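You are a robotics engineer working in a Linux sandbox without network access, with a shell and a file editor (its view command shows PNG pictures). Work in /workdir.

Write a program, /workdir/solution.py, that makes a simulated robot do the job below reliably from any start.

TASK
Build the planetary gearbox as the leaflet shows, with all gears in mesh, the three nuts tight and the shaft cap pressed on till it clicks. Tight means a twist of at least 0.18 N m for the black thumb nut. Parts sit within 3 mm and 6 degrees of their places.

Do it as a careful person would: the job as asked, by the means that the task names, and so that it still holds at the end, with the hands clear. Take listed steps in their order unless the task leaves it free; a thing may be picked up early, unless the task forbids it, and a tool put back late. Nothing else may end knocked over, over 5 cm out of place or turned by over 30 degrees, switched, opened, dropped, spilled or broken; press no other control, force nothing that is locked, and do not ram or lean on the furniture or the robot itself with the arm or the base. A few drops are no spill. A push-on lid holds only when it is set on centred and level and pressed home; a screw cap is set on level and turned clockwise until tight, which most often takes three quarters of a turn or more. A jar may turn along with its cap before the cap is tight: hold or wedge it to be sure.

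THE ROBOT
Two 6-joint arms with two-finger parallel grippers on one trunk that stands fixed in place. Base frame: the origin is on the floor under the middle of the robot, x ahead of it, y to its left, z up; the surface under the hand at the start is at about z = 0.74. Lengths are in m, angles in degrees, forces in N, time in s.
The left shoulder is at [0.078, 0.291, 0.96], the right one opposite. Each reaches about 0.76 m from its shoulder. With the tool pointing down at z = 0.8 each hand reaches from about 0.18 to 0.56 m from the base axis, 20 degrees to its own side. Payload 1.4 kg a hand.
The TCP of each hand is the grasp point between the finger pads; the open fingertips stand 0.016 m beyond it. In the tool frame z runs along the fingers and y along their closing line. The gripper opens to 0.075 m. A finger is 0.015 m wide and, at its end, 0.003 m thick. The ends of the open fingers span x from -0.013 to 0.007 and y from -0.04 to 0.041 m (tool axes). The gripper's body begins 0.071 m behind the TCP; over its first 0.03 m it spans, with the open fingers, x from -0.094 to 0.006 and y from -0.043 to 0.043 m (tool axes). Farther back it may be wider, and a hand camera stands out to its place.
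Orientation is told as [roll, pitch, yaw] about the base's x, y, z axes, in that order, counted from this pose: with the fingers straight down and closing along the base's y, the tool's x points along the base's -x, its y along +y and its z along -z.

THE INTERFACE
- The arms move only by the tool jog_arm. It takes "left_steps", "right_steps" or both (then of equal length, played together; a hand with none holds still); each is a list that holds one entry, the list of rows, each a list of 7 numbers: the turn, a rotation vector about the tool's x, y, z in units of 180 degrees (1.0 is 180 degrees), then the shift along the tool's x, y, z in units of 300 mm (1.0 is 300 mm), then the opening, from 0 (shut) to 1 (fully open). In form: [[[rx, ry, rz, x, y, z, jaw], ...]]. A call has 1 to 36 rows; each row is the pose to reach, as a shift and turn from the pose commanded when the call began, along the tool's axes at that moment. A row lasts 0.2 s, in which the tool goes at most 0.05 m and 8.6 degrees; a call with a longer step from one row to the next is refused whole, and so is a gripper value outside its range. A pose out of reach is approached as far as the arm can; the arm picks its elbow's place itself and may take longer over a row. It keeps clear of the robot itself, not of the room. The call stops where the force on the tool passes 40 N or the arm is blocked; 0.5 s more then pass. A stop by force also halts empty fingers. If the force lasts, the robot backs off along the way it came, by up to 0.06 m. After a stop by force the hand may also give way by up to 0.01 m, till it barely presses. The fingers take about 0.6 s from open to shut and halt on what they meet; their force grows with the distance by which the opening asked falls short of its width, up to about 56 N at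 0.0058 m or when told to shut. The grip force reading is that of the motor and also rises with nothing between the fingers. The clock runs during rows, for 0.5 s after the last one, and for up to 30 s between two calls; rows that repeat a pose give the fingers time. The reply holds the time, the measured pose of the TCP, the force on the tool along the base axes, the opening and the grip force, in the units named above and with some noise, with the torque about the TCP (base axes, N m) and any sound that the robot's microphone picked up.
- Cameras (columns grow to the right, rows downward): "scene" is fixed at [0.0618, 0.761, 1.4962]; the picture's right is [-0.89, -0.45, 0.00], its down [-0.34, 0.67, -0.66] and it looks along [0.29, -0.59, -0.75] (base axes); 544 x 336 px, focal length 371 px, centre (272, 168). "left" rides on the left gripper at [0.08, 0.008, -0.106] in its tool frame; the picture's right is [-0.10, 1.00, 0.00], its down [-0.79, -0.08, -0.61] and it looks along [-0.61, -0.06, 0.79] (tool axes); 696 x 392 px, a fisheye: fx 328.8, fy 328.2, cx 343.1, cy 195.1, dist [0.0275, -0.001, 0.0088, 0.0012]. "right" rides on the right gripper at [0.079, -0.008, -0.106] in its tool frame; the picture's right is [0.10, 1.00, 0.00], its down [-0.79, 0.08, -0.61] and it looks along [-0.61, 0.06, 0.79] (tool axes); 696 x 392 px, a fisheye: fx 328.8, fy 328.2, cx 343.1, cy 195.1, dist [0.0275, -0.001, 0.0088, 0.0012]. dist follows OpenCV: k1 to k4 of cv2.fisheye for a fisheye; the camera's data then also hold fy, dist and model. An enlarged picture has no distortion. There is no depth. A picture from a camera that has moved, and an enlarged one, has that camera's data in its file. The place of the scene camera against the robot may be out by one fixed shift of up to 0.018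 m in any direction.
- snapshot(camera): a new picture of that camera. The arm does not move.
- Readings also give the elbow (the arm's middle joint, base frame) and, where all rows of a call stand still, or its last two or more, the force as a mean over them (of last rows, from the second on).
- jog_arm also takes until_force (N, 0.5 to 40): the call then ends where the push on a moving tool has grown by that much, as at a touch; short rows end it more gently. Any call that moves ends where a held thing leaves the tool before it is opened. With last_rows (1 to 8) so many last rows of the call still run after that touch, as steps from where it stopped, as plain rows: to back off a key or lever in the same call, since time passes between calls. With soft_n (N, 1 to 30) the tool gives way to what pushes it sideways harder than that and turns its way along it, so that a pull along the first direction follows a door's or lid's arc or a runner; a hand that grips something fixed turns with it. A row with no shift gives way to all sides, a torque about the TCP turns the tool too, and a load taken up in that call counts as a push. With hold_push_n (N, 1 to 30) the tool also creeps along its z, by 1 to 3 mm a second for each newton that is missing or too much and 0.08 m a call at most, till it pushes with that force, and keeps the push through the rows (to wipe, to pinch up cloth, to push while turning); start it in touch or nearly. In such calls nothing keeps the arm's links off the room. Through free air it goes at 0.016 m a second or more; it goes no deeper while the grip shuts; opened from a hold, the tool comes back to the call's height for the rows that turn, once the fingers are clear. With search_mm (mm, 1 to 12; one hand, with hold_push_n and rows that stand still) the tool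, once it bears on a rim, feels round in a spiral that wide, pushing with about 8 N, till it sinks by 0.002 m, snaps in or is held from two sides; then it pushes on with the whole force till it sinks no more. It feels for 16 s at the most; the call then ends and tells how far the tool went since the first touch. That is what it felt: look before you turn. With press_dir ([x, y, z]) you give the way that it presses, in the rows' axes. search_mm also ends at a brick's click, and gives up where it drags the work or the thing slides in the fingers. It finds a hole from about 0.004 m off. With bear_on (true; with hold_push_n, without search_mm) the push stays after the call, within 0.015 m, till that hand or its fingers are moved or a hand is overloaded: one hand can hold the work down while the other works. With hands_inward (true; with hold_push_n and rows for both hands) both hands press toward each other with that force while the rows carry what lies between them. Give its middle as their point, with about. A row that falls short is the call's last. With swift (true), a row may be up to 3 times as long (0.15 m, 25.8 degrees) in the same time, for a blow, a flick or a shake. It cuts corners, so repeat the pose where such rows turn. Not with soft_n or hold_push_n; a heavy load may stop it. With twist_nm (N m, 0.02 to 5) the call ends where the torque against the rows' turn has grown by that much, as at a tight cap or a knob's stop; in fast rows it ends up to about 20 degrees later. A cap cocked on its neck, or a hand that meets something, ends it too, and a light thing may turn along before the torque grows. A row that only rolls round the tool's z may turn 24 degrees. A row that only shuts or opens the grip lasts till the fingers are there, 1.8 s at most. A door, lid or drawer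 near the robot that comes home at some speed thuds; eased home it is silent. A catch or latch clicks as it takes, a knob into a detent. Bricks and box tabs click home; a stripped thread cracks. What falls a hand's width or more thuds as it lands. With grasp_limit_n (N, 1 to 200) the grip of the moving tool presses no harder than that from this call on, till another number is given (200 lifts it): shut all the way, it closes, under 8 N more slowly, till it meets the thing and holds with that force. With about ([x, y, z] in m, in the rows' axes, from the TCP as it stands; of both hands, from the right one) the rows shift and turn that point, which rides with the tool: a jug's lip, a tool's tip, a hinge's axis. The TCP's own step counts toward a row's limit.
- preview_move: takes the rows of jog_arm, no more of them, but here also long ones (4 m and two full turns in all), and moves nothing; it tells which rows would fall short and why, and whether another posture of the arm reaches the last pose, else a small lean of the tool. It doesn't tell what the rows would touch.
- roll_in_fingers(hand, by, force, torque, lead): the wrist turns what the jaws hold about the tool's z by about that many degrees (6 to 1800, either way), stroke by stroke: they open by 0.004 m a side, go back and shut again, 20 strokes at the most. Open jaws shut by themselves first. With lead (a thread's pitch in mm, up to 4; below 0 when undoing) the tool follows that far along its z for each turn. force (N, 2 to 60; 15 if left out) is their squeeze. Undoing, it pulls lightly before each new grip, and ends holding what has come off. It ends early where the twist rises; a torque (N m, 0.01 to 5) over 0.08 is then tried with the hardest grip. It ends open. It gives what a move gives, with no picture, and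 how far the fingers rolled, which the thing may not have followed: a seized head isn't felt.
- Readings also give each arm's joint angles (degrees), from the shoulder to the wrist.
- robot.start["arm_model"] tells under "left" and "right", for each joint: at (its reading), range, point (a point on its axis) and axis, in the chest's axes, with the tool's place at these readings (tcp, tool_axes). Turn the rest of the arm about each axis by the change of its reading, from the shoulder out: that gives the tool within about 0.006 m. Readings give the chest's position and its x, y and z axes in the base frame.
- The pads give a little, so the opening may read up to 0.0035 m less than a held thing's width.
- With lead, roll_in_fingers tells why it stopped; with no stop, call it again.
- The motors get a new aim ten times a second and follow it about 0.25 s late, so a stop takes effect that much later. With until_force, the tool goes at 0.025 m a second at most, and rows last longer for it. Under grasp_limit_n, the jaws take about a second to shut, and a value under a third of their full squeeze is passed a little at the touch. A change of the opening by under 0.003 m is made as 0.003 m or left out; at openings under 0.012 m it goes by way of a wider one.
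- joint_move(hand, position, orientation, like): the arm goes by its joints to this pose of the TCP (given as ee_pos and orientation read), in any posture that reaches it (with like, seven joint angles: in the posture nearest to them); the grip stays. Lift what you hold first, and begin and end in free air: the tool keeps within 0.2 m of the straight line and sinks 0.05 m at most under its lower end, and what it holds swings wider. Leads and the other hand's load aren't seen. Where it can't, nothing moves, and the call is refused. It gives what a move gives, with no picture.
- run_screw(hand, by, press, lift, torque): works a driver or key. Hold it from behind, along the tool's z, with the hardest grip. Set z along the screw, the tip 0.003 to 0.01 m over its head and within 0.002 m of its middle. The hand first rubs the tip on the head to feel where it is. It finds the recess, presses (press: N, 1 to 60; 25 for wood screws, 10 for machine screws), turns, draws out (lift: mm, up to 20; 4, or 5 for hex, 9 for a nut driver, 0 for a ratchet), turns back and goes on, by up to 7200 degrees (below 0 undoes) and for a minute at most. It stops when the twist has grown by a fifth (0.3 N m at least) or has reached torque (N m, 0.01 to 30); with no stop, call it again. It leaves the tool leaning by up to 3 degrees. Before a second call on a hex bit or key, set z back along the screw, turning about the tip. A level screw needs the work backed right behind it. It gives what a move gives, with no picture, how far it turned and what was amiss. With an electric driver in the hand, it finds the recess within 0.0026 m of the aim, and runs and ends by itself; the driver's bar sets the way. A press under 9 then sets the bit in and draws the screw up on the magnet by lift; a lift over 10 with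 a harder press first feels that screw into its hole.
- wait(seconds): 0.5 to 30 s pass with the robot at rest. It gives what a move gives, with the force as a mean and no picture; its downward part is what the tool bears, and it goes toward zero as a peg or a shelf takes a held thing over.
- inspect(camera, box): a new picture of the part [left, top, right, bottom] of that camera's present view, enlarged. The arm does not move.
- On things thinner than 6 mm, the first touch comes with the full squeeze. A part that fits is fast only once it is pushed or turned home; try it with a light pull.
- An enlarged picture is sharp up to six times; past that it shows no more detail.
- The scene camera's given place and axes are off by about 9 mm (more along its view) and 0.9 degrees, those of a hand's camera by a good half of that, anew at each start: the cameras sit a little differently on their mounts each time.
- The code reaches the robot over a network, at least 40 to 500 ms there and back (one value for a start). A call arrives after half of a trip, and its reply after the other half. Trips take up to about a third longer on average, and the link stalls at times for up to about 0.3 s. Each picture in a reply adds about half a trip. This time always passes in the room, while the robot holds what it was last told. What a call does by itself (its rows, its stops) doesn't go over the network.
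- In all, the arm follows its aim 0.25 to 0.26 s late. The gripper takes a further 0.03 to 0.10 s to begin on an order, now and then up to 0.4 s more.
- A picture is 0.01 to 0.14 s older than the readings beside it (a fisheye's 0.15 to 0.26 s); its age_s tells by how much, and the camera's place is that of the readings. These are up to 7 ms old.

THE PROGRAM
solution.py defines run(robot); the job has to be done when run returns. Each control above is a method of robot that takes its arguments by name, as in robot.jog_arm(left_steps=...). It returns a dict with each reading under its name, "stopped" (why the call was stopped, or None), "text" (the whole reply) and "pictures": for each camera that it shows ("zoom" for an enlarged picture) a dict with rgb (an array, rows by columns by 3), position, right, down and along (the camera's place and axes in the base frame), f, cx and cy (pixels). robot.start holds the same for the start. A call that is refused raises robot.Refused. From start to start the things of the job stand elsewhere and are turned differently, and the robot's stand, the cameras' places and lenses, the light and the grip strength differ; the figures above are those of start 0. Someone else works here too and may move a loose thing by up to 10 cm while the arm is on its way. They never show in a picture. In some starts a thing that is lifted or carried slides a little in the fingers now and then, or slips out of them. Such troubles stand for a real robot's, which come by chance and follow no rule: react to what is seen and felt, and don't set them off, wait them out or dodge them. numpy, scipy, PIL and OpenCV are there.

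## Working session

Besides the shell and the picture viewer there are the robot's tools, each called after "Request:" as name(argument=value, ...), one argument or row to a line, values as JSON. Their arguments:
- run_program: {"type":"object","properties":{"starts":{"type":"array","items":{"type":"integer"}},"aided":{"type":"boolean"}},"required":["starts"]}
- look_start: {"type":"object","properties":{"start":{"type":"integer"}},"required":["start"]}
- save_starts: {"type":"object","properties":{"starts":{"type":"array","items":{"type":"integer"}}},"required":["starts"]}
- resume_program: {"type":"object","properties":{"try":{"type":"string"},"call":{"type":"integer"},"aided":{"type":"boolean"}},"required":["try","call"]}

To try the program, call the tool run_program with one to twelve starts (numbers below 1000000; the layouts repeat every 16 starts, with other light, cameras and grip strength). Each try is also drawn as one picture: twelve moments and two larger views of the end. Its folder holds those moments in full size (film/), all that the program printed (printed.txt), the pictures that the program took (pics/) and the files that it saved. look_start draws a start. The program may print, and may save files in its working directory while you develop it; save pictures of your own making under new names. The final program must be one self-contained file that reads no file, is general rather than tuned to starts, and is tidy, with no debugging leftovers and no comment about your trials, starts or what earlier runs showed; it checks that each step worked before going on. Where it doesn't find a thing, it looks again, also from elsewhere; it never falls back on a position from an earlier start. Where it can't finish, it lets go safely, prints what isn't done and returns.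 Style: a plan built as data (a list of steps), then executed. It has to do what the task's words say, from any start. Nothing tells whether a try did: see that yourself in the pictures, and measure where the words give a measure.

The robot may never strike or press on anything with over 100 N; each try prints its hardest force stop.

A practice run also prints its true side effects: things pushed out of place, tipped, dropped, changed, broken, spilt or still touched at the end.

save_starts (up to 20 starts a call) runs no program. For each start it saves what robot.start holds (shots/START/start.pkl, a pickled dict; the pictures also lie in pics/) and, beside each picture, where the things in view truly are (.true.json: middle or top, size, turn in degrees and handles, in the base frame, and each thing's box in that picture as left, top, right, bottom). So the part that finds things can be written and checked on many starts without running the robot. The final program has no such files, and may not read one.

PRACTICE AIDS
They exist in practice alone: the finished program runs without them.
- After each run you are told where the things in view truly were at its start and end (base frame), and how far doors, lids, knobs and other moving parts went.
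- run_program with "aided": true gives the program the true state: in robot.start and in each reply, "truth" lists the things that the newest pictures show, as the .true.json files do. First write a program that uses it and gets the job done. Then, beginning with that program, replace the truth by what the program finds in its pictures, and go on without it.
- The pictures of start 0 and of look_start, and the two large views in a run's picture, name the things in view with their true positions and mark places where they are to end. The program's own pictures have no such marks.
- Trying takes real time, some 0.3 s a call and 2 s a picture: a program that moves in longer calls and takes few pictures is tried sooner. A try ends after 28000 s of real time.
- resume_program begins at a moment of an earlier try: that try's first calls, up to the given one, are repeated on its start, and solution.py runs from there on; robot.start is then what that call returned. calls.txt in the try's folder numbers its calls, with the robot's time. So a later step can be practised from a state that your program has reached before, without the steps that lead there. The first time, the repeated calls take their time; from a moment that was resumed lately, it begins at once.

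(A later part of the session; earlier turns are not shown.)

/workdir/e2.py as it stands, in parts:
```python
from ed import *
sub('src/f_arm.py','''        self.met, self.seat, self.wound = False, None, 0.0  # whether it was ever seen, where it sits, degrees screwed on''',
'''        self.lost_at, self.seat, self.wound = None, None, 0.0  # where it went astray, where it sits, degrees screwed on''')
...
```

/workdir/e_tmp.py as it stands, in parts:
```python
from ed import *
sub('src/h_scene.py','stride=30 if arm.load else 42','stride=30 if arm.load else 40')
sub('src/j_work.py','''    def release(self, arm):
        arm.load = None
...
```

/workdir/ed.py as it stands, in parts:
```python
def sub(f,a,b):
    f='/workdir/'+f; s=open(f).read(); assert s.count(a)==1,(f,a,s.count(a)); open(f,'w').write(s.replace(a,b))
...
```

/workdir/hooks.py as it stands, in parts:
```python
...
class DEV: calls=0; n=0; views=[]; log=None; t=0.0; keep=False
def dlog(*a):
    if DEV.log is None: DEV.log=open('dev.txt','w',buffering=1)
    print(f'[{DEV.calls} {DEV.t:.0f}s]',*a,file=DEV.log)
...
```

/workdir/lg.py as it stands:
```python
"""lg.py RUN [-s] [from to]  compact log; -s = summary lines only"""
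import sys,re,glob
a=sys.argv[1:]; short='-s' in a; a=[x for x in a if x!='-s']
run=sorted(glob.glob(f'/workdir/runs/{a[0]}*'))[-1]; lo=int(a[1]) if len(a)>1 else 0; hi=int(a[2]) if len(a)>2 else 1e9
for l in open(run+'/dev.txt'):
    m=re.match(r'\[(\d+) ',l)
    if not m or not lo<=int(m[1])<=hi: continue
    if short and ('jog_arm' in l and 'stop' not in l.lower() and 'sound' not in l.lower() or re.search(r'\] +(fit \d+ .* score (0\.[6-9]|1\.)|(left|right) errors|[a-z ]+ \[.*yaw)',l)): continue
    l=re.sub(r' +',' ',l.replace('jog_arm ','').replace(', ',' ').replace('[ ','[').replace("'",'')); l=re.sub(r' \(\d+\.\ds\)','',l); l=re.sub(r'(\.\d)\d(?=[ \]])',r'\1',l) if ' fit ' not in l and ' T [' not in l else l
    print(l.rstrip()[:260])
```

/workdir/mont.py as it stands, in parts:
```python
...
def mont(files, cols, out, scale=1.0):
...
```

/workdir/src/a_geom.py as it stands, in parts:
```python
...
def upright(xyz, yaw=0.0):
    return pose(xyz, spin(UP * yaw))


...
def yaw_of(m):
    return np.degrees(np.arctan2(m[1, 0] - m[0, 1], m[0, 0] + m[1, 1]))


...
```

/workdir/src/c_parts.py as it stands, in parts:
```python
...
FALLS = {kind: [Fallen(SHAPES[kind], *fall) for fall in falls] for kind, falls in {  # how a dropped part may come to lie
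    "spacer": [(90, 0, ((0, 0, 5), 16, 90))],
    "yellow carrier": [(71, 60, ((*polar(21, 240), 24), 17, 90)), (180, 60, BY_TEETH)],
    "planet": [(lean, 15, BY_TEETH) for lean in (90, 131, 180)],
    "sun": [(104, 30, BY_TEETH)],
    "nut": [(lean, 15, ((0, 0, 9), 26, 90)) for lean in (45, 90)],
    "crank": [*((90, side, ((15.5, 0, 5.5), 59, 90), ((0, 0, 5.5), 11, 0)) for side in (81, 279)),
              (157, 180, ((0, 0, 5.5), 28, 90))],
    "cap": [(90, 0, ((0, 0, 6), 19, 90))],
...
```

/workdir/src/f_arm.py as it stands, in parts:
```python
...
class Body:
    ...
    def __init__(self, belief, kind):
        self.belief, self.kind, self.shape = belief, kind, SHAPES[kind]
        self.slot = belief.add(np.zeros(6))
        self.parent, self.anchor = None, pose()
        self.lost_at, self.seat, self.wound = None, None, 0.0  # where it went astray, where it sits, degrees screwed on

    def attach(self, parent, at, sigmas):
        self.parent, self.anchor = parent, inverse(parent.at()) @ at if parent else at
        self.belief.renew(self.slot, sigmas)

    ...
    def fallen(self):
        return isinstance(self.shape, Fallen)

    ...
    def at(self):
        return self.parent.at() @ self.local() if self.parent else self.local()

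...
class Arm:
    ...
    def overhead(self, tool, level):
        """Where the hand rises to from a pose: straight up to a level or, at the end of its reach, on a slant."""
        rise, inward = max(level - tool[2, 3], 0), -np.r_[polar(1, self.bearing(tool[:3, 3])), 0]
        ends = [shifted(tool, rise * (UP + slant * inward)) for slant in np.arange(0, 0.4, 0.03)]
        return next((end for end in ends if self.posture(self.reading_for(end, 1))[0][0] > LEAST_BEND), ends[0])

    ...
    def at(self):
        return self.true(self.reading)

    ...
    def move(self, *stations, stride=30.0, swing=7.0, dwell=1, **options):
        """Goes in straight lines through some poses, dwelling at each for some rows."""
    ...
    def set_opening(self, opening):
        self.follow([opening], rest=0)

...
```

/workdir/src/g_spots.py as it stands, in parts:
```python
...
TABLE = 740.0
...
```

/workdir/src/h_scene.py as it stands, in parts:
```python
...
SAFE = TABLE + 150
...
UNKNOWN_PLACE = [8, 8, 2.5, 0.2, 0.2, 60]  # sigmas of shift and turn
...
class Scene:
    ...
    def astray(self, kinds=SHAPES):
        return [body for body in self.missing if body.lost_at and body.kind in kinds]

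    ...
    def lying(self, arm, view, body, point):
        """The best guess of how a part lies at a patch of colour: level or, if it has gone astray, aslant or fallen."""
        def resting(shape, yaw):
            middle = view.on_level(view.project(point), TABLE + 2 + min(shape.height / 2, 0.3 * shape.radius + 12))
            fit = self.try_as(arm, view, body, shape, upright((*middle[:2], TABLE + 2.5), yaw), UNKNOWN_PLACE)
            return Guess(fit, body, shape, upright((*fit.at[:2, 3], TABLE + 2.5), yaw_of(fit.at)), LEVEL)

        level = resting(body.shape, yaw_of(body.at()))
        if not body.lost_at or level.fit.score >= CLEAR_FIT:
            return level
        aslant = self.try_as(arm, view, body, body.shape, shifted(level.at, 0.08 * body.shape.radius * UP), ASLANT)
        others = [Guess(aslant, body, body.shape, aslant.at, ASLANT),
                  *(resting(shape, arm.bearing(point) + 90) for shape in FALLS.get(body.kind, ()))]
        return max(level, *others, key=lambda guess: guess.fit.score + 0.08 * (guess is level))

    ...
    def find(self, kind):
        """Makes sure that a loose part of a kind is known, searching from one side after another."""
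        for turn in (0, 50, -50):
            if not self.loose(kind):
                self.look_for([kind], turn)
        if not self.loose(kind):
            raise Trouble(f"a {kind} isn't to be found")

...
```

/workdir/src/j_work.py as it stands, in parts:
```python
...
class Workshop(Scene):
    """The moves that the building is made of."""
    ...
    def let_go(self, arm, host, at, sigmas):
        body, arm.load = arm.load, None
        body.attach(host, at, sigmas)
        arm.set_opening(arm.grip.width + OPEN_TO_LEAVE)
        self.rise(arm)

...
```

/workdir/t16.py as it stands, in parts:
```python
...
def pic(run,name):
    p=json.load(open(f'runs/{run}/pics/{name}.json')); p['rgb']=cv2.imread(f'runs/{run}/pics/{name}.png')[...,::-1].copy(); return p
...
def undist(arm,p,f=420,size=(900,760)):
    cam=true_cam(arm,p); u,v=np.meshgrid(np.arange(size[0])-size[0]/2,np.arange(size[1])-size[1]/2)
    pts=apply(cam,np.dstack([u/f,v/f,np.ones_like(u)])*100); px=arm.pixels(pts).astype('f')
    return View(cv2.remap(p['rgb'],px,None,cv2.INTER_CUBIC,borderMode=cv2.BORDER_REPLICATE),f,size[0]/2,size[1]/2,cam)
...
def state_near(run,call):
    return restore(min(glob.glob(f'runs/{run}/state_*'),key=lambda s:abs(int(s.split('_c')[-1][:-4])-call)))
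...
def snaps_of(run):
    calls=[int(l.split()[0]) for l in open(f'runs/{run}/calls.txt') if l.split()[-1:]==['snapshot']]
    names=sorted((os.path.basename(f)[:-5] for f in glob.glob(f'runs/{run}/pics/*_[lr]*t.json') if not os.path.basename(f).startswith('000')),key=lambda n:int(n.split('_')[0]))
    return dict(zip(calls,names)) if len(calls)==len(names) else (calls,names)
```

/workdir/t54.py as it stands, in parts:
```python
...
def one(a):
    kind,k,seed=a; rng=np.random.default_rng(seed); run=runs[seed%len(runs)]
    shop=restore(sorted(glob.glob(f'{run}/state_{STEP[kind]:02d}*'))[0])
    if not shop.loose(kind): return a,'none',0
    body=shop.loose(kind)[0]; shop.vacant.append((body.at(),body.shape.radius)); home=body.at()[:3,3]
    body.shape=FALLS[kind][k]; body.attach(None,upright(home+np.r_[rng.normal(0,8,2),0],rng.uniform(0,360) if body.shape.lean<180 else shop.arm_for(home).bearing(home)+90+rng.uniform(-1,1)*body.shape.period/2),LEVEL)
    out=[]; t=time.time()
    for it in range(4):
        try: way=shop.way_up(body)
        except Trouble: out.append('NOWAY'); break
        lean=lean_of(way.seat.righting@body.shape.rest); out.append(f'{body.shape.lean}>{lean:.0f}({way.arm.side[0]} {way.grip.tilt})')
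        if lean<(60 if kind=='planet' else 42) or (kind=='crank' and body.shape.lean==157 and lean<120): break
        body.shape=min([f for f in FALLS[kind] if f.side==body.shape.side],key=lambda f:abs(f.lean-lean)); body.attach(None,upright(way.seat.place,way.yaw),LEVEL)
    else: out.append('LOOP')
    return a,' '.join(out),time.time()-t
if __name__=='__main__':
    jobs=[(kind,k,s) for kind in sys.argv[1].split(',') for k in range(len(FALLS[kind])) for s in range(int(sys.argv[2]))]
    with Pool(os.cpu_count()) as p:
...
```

```bash
cd /workdir && for r in "031_start16 382" "035_start55 203" "036_start69 195" "036_start69 433" "036_start74 188" "037_start88 112" "038_start96 163"; do set -- $r; echo == $r; python lg.py $1 $(($2-2)) $2 | grep -v "lag\|crept\|fit " | cut -c1-250; done; ls runs/041_start5/fits | tail -50 | tr '\n' ' '
```

```text
== 031_start16 382
[380 692s] TROUBLE Trouble("the gearbox isnt seen where it was")
[380 692s] STEP 24 the cap on the shaft 3
[381 700s] left 12 [325.3 -13.1 892.8] [1.5 -28.5 -16.6] F [-1.6 0.5 -1.8] T [0.46 -0.05 -0.13] gap 20.6 55.7
[382 702s] left 7 [331.6 -28.5 794.6] [-1.8 -31.0 -13.6] F [-0.3 -0.1 2.2] T [0.01 0.01 0.01] gap 0.0 43.4 heard: thud thud
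[382 702s] TROUBLE Trouble(the cap has slipped from the fingers)
[382 702s] STEP 24 the cap on the shaft 4
== 035_start55 203
[201 396s] left 9 {until_force: 30} [318. 603.2 776.6] [0.4 -10.6 84.8] F [-0.9 0.3 1.3] T [-0.02 0.04 0.01] gap 20.8 0.1
[202 397s] left 1 [317.6 603.4 776.6] [0.5 -10.7 84.8] F [-0.7 0.0 2.7] T [-0.05 -0.01 -0.02] gap 5.7 53.8
[203 399s] left 12 [317.9 602.4 822.5] [0.5 -10.7 84.8] F [-0.7 -0.6 -2.5] T [0.05 -0.03 -0.01] gap 0.0 41.3 stopped in row 5 (left hand): the held thing left the tool; the commanded pose is now the measured one
[203 399s] TROUBLE Trouble(the ring has slipped from the fingers)
[203 399s] STEP 6 the lower ring gear 1
== 036_start69 195
[193 462s] left 9 {until_force: 30} [357.3 540.9 774.3] [-0.2 -12.3 86.5] F [-0.3 0.6 1.5] T [-0.02 0.05 -0.04] gap 21.0 0.1
[194 464s] left 1 [357.5 540.9 774.3] [-0.3 -12.3 87.0] F [-0.7 -0.2 2.1] T [-0.04 0.01 -0.03] gap 5.7 58.3
[195 466s] left 14 [357.4 538.8 827.3] [-0.2 -12.2 87.0] F [0.0 0.3 -2.0] T [-0.01 -0.04 -0.03] gap 0.0 45.0 stopped in row 6 (left hand): the held thing left the tool; the commanded pose is now the measured one
[195 466s] TROUBLE Trouble(the ring has slipped from the fingers)
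[195 466s] STEP 6 the lower ring gear 1
== 036_start69 433
[431 1143s] right 8 {until_force: 30} [516.4 -237.3 759.9] [3.7 -27.8 62.7] F [1.0 0.9 0.6] T [-0.02 0.07 -0.01] gap 32.5 0.0
[432 1144s] right 1 [516.9 -237. 760.2] [3.6 -27.8 62.8] F [-3.1 0.5 0.7] T [0.0 -0.02 0.03] gap 17.0 57.6
[433 1148s] right 14 [516.4 -234.9 887.4] [3.7 -27.8 62.7] F [2.0 -0.7 1.0] T [-0.04 0.01 0.02] gap 0.0 44.5 stopped in row 12 (right hand): the held thing left the tool; the commanded pose is now the measured one
[433 1148s] TROUBLE Trouble(the bridge has slipped from the fingers)
[433 1148s] STEP 16 the bridge 1
== 036_start74 188
[186 379s] left 9 {until_force: 30} [431.8 441. 773.7] [1.9 -8.7 -27.6] F [-0.9 0.6 1.7] T [0.02 0.04 -0.01] gap 20.6 0.2
[187 380s] left 1 [432. 441.1 773.6] [2.0 -8.7 -28.0] F [-0.2 -0.1 0.7] T [0.02 0.02 0.03] gap 6.0 54.8
[188 383s] left 14 [430.8 441.6 905.7] [1.9 -8.6 -28.0] F [-0.7 -0.8 -2.1] T [0.06 -0.05 -0.02] gap 0.0 41.8 stopped in row 13 (left hand): the held thing left the tool; the commanded pose is now the measured one
[188 383s] TROUBLE Trouble(the ring has slipped from the fingers)
[188 383s] STEP 6 the lower ring gear 1
== 037_start88 112
[110 185s] left 1 [367.5 66.1 848.6] [2.4 -9.9 32.6] F [-2.4 1.9 0.8] T [-0.15 -0.18 0.03] gap 7.7 58.8
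[111 186s] left 4 [367.4 67.7 858.2] [3.0 -9.8 32.7] F [-0.5 0.1 -7.9] T [-0.03 0.01 0.0] gap 7.7 59.0
[112 188s] left 5 [333.7 65.6 860.4] [2.4 -9.3 19.1] F [1.2 -0.1 -0.2] T [-0.01 0.02 -0.01] gap 0.0 43.4 stopped in row 5 (left hand): the held thing left the tool; the commanded pose is now the measured one
[112 188s] TROUBLE Trouble(the base has slipped from the fingers)
[112 188s] STEP 1 standing the base within reach 1
== 038_start96 163
[161 362s] left 9 {until_force: 30} [500.9 444.2 776.8] [2.1 -12.7 -2.5] F [0.3 -1.1 1.5] T [0.01 0.01 0.03] gap 21.0 0.1
[162 364s] left 1 [500.2 443.9 776.2] [2.0 -12.3 -2.4] F [-3.4 -1.7 0.4] T [0.03 -0.04 0.02] gap 5.7 55.9
[163 365s] left 14 [500.4 443.3 820.6] [1.9 -12.1 -2.4] F [0.0 -0.5 -2.1] T [0.06 -0.03 0.02] gap 0.0 43.0 stopped in row 5 (left hand): the held thing left the tool; the commanded pose is now the measured one
[163 365s] TROUBLE Trouble(the ring has slipped from the fingers)
[163 365s] STEP 6 the lower ring gear 1
0075_c86_nut_0.27.jpg 0076_c87_nut_0.25.jpg 0077_c91_crank_0.82.jpg 0078_c91_crank_0.82.jpg 0079_c92_nut_0.77.jpg 0080_c92_nut_0.77.jpg 0081_c96_ring_0.89.jpg 0082_c96_ring_0.89.jpg 0083_c99_crank_0.84.jpg 0084_c108_base_0.77.jpg 0085_c113_crank_0.88.jpg 0086_c113_crank_0.88.jpg 0087_c116_planet_0.79.jpg 0088_c126_base_0.83.jpg 0089_c170_spacer_0.96.jpg 0090_c180_base_0.84.jpg 0091_c183_spacer_0.91.jpg 0092_c183_spacer_0.91.jpg 0093_c186_nut_0.76.jpg 0094_c196_base_0.77.jpg 0095_c201_nut_0.18.jpg 0096_c201_nut_0.21.jpg 0097_c201_nut_0.23.jpg 0098_c201_nut_0.11.jpg 0099_c212_nut_0.36.jpg 0100_c212_nut_0.35.jpg 0101_c212_nut_0.36.jpg 0102_c212_nut_0.45.jpg 0103_c213_nut_0.25.jpg 0104_c213_nut_0.26.jpg 0105_c213_nut_0.29.jpg 0106_c213_nut_0.46.jpg 0107_c216_nut_0.11.jpg 0108_c216_nut_0.13.jpg 0109_c216_nut_0.13.jpg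 0110_c216_nut_0.42.jpg 0111_c224_nut_0.27.jpg 0112_c224_nut_0.22.jpg 0113_c224_nut_0.29.jpg 0114_c224_nut_0.52.jpg 0115_c239_cap_0.88.jpg 0116_c248_base_0.76.jpg 0117_c251_cap_0.27.jpg 0118_c251_cap_0.35.jpg 0119_c251_cap_0.48.jpg 0120_c252_cap_0.74.jpg 0121_c252_cap_0.78.jpg 0122_c252_cap_0.62.jpg 0123_c252_cap_0.74.jpg 0124_c254_cap_0.73.jpg 
```

```bash
cd /workdir && for r in "041_start5 193 203" "041_start10 203 213" "041_start13 186 196" "041_start10 137 146" "041_start5 123 132"; do set -- $r; echo == $r; python lg.py $1 $2 $3 | grep "fit \|colour" | cut -c1-150; done
```

```text
== 041_start5 193 203
[196 446s] fit 94 r base score 0.77 n 1094 d [-1.16 -0.02 0.11 -0. 0.05 0.03] at [579.94 160.57 739.71] yaw -49.0
[201 454s] fit 95 r nut score 0.18 n 240 d [-8.1 13.12 2.52 0.06 0.04 1.94] at [278.76 -314.28 745.02] yaw -14.5
[201 454s] fit 96 r nut score 0.21 n 242 d [-0.15 -2.39 1.59 2.02 5.98 1.07] at [278.02 -316.55 745.11] yaw -13.5
[201 454s] fit 97 r nut score 0.23 n 240 d [20.76 5.33 2.05 0.16 0.01 -14.21] at [278.71 -307.1 744.55] yaw 68.4
[201 454s] fit 98 r nut score 0.11 n 236 d [ 7.66 -20.37 2.75 -0.04 0. -85.18] at [302.43 -323.38 745.25] yaw -2.6
== 041_start10 203 213
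[206 425s] fit 115 r base score 0.86 n 1154 d [-0.24 0.03 -0.25 -0.01 0.04 -0.02] at [526.65 39.71 738.86] yaw -6.8
== 041_start13 186 196
[190 402s] fit 127 r base score 0.83 n 1076 d [-0.32 0.12 -0.03 0. 0.02 0.03] at [440.47 82.93 739.17] yaw -29.4
== 041_start10 137 146
[140 284s] fit 104 r base score 0.85 n 1164 d [-1.6 0.97 -0.17 0.04 0.14 0.13] at [525.15 40.99 739.14] yaw -6.6
[145 291s] fit 105 r planet score 0.26 n 489 d [2.29 2.92 -2.19 0.01 0.04 -0.37] at [513.15 -153.4 740.31] yaw 8.7
[145 291s] fit 106 r planet score 0.32 n 513 d [0.25 0.1 -2.18 2.6 -4.6 -0.17] at [513.38 -153.26 741.68] yaw 8.5
[145 291s] fit 107 r planet score 0.16 n 498 d [-27.01 4.41 -13.4 28.77 2.57 70.94] at [511.85 -184.5 729.1 ] yaw 180.0
[145 291s] fit 108 r planet score 0.44 n 405 d [2.51 -2.12 -3.25 0.12 0.12 96.53] at [510.29 -154.13 739.25] yaw -155.9
[145 291s] fit 109 r planet score 0.38 n 382 d [2.63 1.65 -3.61 -0.01 -0. 5.78] at [509.85 -154.44 738.89] yaw 113.4
== 041_start5 123 132
[126 281s] fit 88 l base score 0.83 n 1018 d [-0.77 1.47 0.07 0.01 -0.03 0.19] at [581.31 161.06 739.72] yaw -48.8
```

```bash
cd /workdir && cat mont.py | head -20; python mont.py v/m.png 4 0.55 runs/041_start5/fits/0102* runs/041_start5/fits/0106* runs/041_start5/fits/0114* runs/041_start10/fits/0108* runs/041_start10/fits/0109* $(ls runs/041_start10/fits/*nut* | tail -9 | awk 'NR%4==1') $(ls runs/041_start13/fits/*nut* | tail -13 | awk 'NR%4==1'); ls runs/041_start10/fits/*nut* | tail -12;  ls runs/041_start13/fits/*nut* | tail -12
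```

```text
import sys, cv2, numpy as np
def mont(files, cols, out, scale=1.0):
    ims=[cv2.imread(f) if isinstance(f,str) else f for f in files]
    if scale!=1: ims=[cv2.resize(i,None,fx=scale,fy=scale,interpolation=cv2.INTER_AREA if scale<1 else cv2.INTER_CUBIC) for i in ims]
    h=max(i.shape[0] for i in ims); w=max(i.shape[1] for i in ims)
    rows=(len(ims)+cols-1)//cols
    M=np.zeros((rows*h,cols*w,3),np.uint8)
    for k,i in enumerate(ims):
        r,c=divmod(k,cols); M[r*h:r*h+i.shape[0],c*w:c*w+i.shape[1]]=i
    cv2.imwrite(out,M)
if __name__=='__main__':
    mont(sys.argv[4:],int(sys.argv[2]),sys.argv[1],float(sys.argv[3]))
runs/041_start10/fits/0128_c226_nut_0.14.jpg
runs/041_start10/fits/0129_c226_nut_0.13.jpg
runs/041_start10/fits/0130_c226_nut_0.14.jpg
runs/041_start10/fits/0131_c226_nut_0.47.jpg
runs/041_start10/fits/0132_c229_nut_0.27.jpg
runs/041_start10/fits/0133_c229_nut_0.28.jpg
runs/041_start10/fits/0134_c229_nut_0.38.jpg
runs/041_start10/fits/0135_c229_nut_0.41.jpg
runs/041_start10/fits/0136_c230_nut_0.42.jpg
runs/041_start10/fits/0137_c230_nut_0.34.jpg
runs/041_start10/fits/0138_c230_nut_0.46.jpg
runs/041_start10/fits/0139_c230_nut_0.32.jpg
runs/041_start13/fits/0140_c219_nut_0.26.jpg
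runs/041_start13/fits/0141_c219_nut_0.26.jpg
runs/041_start13/fits/0142_c219_nut_0.24.jpg
runs/041_start13/fits/0143_c219_nut_0.38.jpg
runs/041_start13/fits/0144_c222_nut_0.34.jpg
runs/041_start13/fits/0145_c222_nut_0.35.jpg
runs/041_start13/fits/0146_c222_nut_0.32.jpg
runs/041_start13/fits/0147_c222_nut_0.22.jpg
runs/041_start13/fits/0148_c229_nut_0.24.jpg
runs/041_start13/fits/0149_c229_nut_0.26.jpg
runs/041_start13/fits/0150_c229_nut_0.26.jpg
runs/041_start13/fits/0151_c229_nut_0.48.jpg
```

View /workdir/v/m.png

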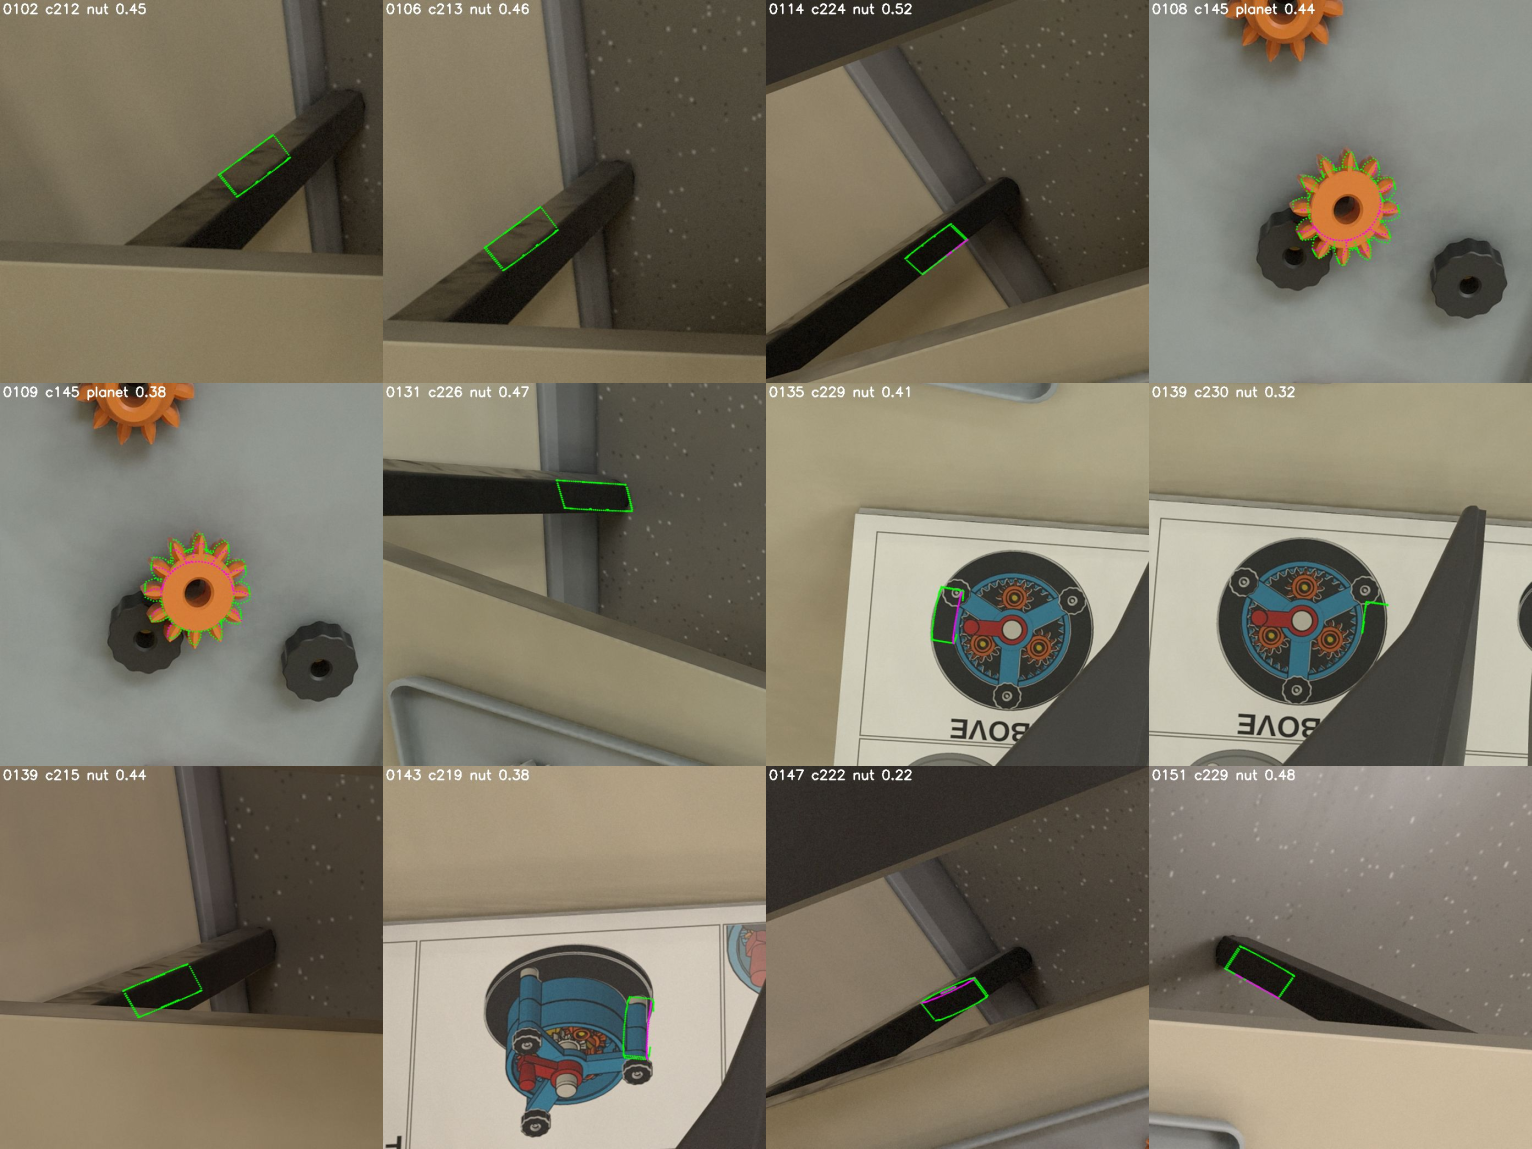

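```bash
cd /workdir && cat > t58.py <<'E'
from t16 import *
ims=[]
for run,lo in (('041_start5',196),('041_start10',206),('041_start13',190)):
    s=snaps_of(run); c=min(k for k in s if k>lo); shop=state_near(run,c); arm=shop.left if 'left' in s[c] else shop.right
    v=undist(arm,pic(run,s[c]),f=520,size=(760,640)); ims.append(np.ascontiguousarray(v.rgb[...,::-1].astype(np.uint8)))
mont(ims,3,'v/m.png',0.8)
E
python t58.py
```

```text
(no output)
```

View /workdir/v/m.png

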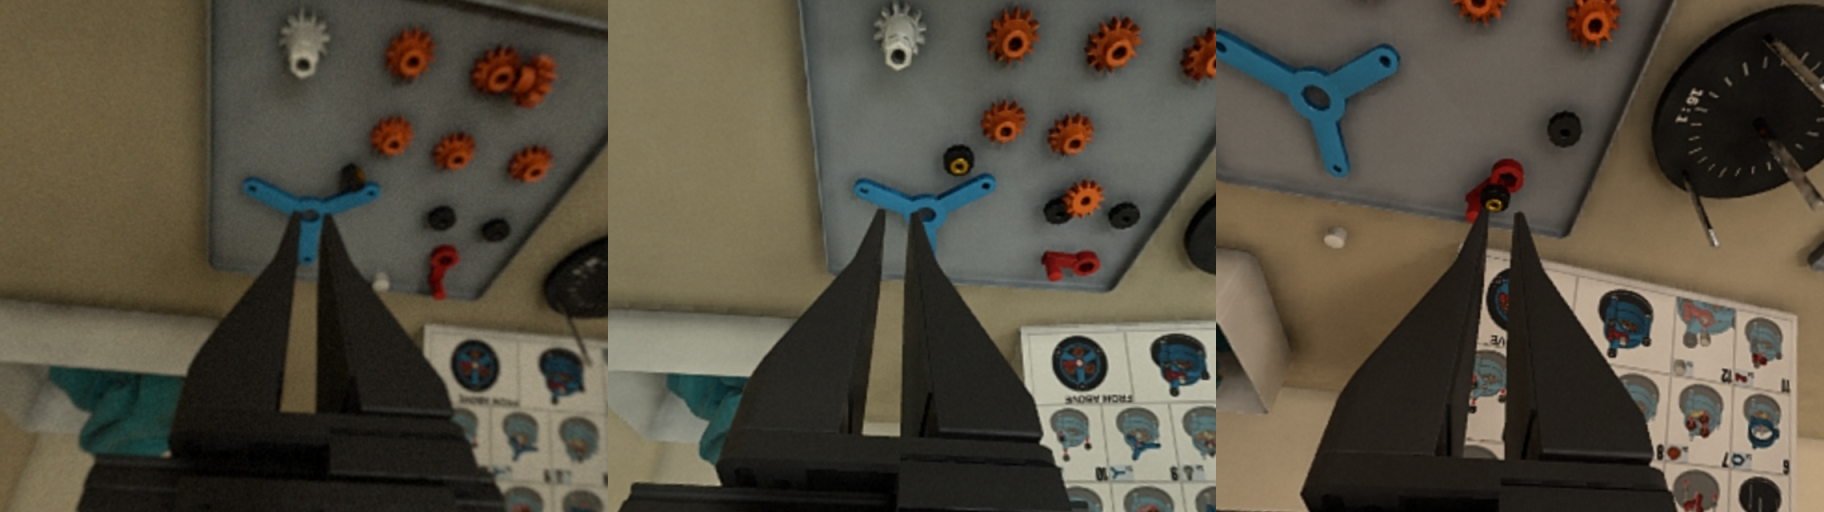

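```bash
cd /workdir && nproc && sed -i 's/rng.normal(0,8,2)/rng.normal(0,15,2)/' t54.py && time python t54.py crank 24 > /tmp/o1.txt; grep -c NOWAY /tmp/o1.txt; grep "NOWAY\|LOOP" /tmp/o1.txt
```

```text
2
7
('crank', 0, 6) NOWAY 0s
('crank', 1, 6) NOWAY 0s
('crank', 2, 2) NOWAY 0s
('crank', 2, 6) NOWAY 0s
('crank', 2, 13) NOWAY 0s
('crank', 2, 15) NOWAY 1s
('crank', 2, 18) NOWAY 0s
real	2m6.133s
user	4m7.766s
sys	0m0.260s
```

```bash
cd /workdir && python - <<'E'
from ed import *
sub('src/c_parts.py','(157, 180, ((0, 0, 5.5), 28, 90))]','(157, 180, *(((0, 0, 5.5), 28, closing) for closing in (90, 65, 115, 45, 135)))]')
E
sed -i "s/for k in range(len(FALLS\[kind\]))/for k in (range(len(FALLS[kind])) if len(sys.argv)<4 else [int(sys.argv[3])])/" t54.py; sed -i "s/return a,' '.join(out),time.time()-t/return a,' '.join(out)+f' home {home[:2].round()}',time.time()-t/" t54.py; time python t54.py crank 24 2 > /tmp/o1.txt; cat /tmp/o1.txt
```

```text
('crank', 2, 0) 157>77(r 36) home [545. -74.] 3s
('crank', 2, 1) 157>77(r 44) home [579. -45.] 1s
('crank', 2, 2) 157>92(r 36) home [ 601. -107.] 2s
('crank', 2, 3) 157>77(r 36) home [ 521. -224.] 4s
('crank', 2, 4) 157>77(r 36) home [ 502. -156.] 5s
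('crank', 2, 5) 157>107(r 0) home [ 507. -126.] 7s
('crank', 2, 6) NOWAY home [ 717. -167.] 1s
('crank', 2, 7) 157>92(r 36) home [532. -90.] 6s
('crank', 2, 8) 157>92(r 36) home [566. -63.] 4s
('crank', 2, 9) 157>157(r 20) 157>92(r 36) home [ 530. -140.] 16s
('crank', 2, 10) 157>77(r 36) home [428. -58.] 7s
('crank', 2, 11) 157>92(l 36) home [474. -14.] 9s
('crank', 2, 12) 157>77(r 36) home [545. -74.] 2s
('crank', 2, 13) 157>157(r 44) 157>77(r -30) home [579. -45.] 6s
('crank', 2, 14) 157>157(r 36) 157>77(r -30) home [ 601. -107.] 9s
('crank', 2, 15) 157>157(r 10) 157>77(r -30) home [ 521. -224.] 9s
('crank', 2, 16) 157>77(r 36) home [ 502. -156.] 5s
('crank', 2, 17) 157>107(r 0) home [ 507. -126.] 7s
('crank', 2, 18) NOWAY home [ 717. -167.] 1s
('crank', 2, 19) 157>77(r 44) home [532. -90.] 3s
('crank', 2, 20) 157>77(r 44) home [566. -63.] 1s
('crank', 2, 21) 157>157(r 20) 157>92(r 36) home [ 530. -140.] 16s
('crank', 2, 22) 157>77(r 36) home [428. -58.] 7s
('crank', 2, 23) 157>77(r 36) home [474. -14.] 5s
real	1m9.035s
user	2m13.383s
sys	0m0.168s
```

```bash
cd /workdir && for r in runs/04[01]_start*; do echo $r; grep -B12 "WAY UP" $r/dev.txt | grep -B1 -A1 "colour" | grep " fit " | awk 'NR%2==0' | cut -c1-60; done; grep -h "WAY UP" runs/041_start13/dev.txt
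```

```text
runs/040_start0
[114 238s] fit 98 r sun score 0.64 n 497 d [-0.    0.    2.4
[132 278s] fit 106 r sun score 0.67 n 507 d [-0.   -0.02  2.
runs/040_start3
[98 182s] fit 83 r crank score 0.77 n 366 d [ 0.08 -0.2  -3.
[180 351s] fit 95 l yellow carrier score 0.74 n 918 d [ 0.02
runs/040_start6
[151 268s] fit 107 r sun score 0.62 n 500 d [-0.14  0.12  2.
runs/040_start9
[103 193s] fit 81 r crank score 0.83 n 405 d [-0.03 -0.02  1
[132 266s] fit 90 r sun score 0.63 n 527 d [ 0.09  0.22  3.6
[164 337s] fit 103 l yellow carrier score 0.73 n 914 d [ 0.0
runs/041_start10
runs/041_start13
[118 220s] fit 100 r planet score 0.76 n 405 d [-0.    0.   
[131 252s] fit 107 r planet score 0.82 n 396 d [ 0.    0.01 
[145 291s] fit 115 r planet score 0.60 n 410 d [-0.02 -0.04 
runs/041_start3
runs/041_start5
[118 220s] WAY UP 180 80 right -30 [405.52 -65.03 743.32] 144.22469595483733
[131 252s] WAY UP 180 80 right 49 [405.52 -65.03 743.32] 144.22469595483733
[147 299s] WAY UP 90 65 right -24 [405.52 -65.03 743.32] -75.77530404516266
```

```bash
cd /workdir && python - <<'E'
from ed import *
sub('src/f_arm.py','''        self.lost_at, self.seat, self.wound = None, None, 0.0  # where it went astray, where it sits, degrees screwed on
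''','''        self.lost_at, self.upset = None, False  # where it went astray, and whether it may have fallen over
        self.seat, self.wound = None, 0.0  # where it sits, and by how many degrees it has been screwed on
''')
sub('src/h_scene.py','for shape in FALLS.get(body.kind, ()))]','for shape in FALLS.get(body.kind, ()) if body.upset)]')
sub('src/h_scene.py','''searching from one side after another."""
''','''searching from one side after another."""
        for body in self.astray([kind]):
            body.upset = True
''')
sub('src/j_work.py','''            body, arm.load = arm.load, None
            body.attach(None, upright((*body.at()[:2, 3], TABLE), yaw_of(body.at())), UNKNOWN_PLACE)
''','''            body, arm.load = arm.load, None
            body.attach(None, upright((*body.at()[:2, 3], TABLE), yaw_of(body.at())), UNKNOWN_PLACE)
            body.upset = True
''')
E
cat > x_drop.py <<'E'
# practice only: lets chosen parts go on their first lift, with the hand as it stands
DEV.rng=np.random.default_rng(int(time.time()*1000)%100000)
DEV.drops={k:[(DEV.rng.uniform(40,125),0)] for k in ['crank',*DEV.rng.choice(['red carrier','yellow carrier','sun','ring','bridge'],2,replace=False)]}
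_carry=Workshop.carry
def carry(self,arm,to):
    body=arm.load
    if DEV.drops.get(body.kind) and not body.fallen():
        height,tilt=DEV.drops[body.kind].pop()
        up=arm.overhead(arm.at(),arm.at()[2,3]+height); arm.move(up,stride=12)
        dlog('DROP',body.kind,height); print(DEV.calls,'DROP',body.kind,'%.0f'%height)
        arm.load=None; arm.set_opening(arm.grip.width+6); arm.move(arm.overhead(arm.at(),SAFE)); arm.load=body; arm.set_opening(0)
    _carry(self,arm,to)
Workshop.carry=carry
E
echo "attempts=8" > cfg.py; python build.py hooks.py x_drop.py m_dev.py
```

```text
(no output)
```

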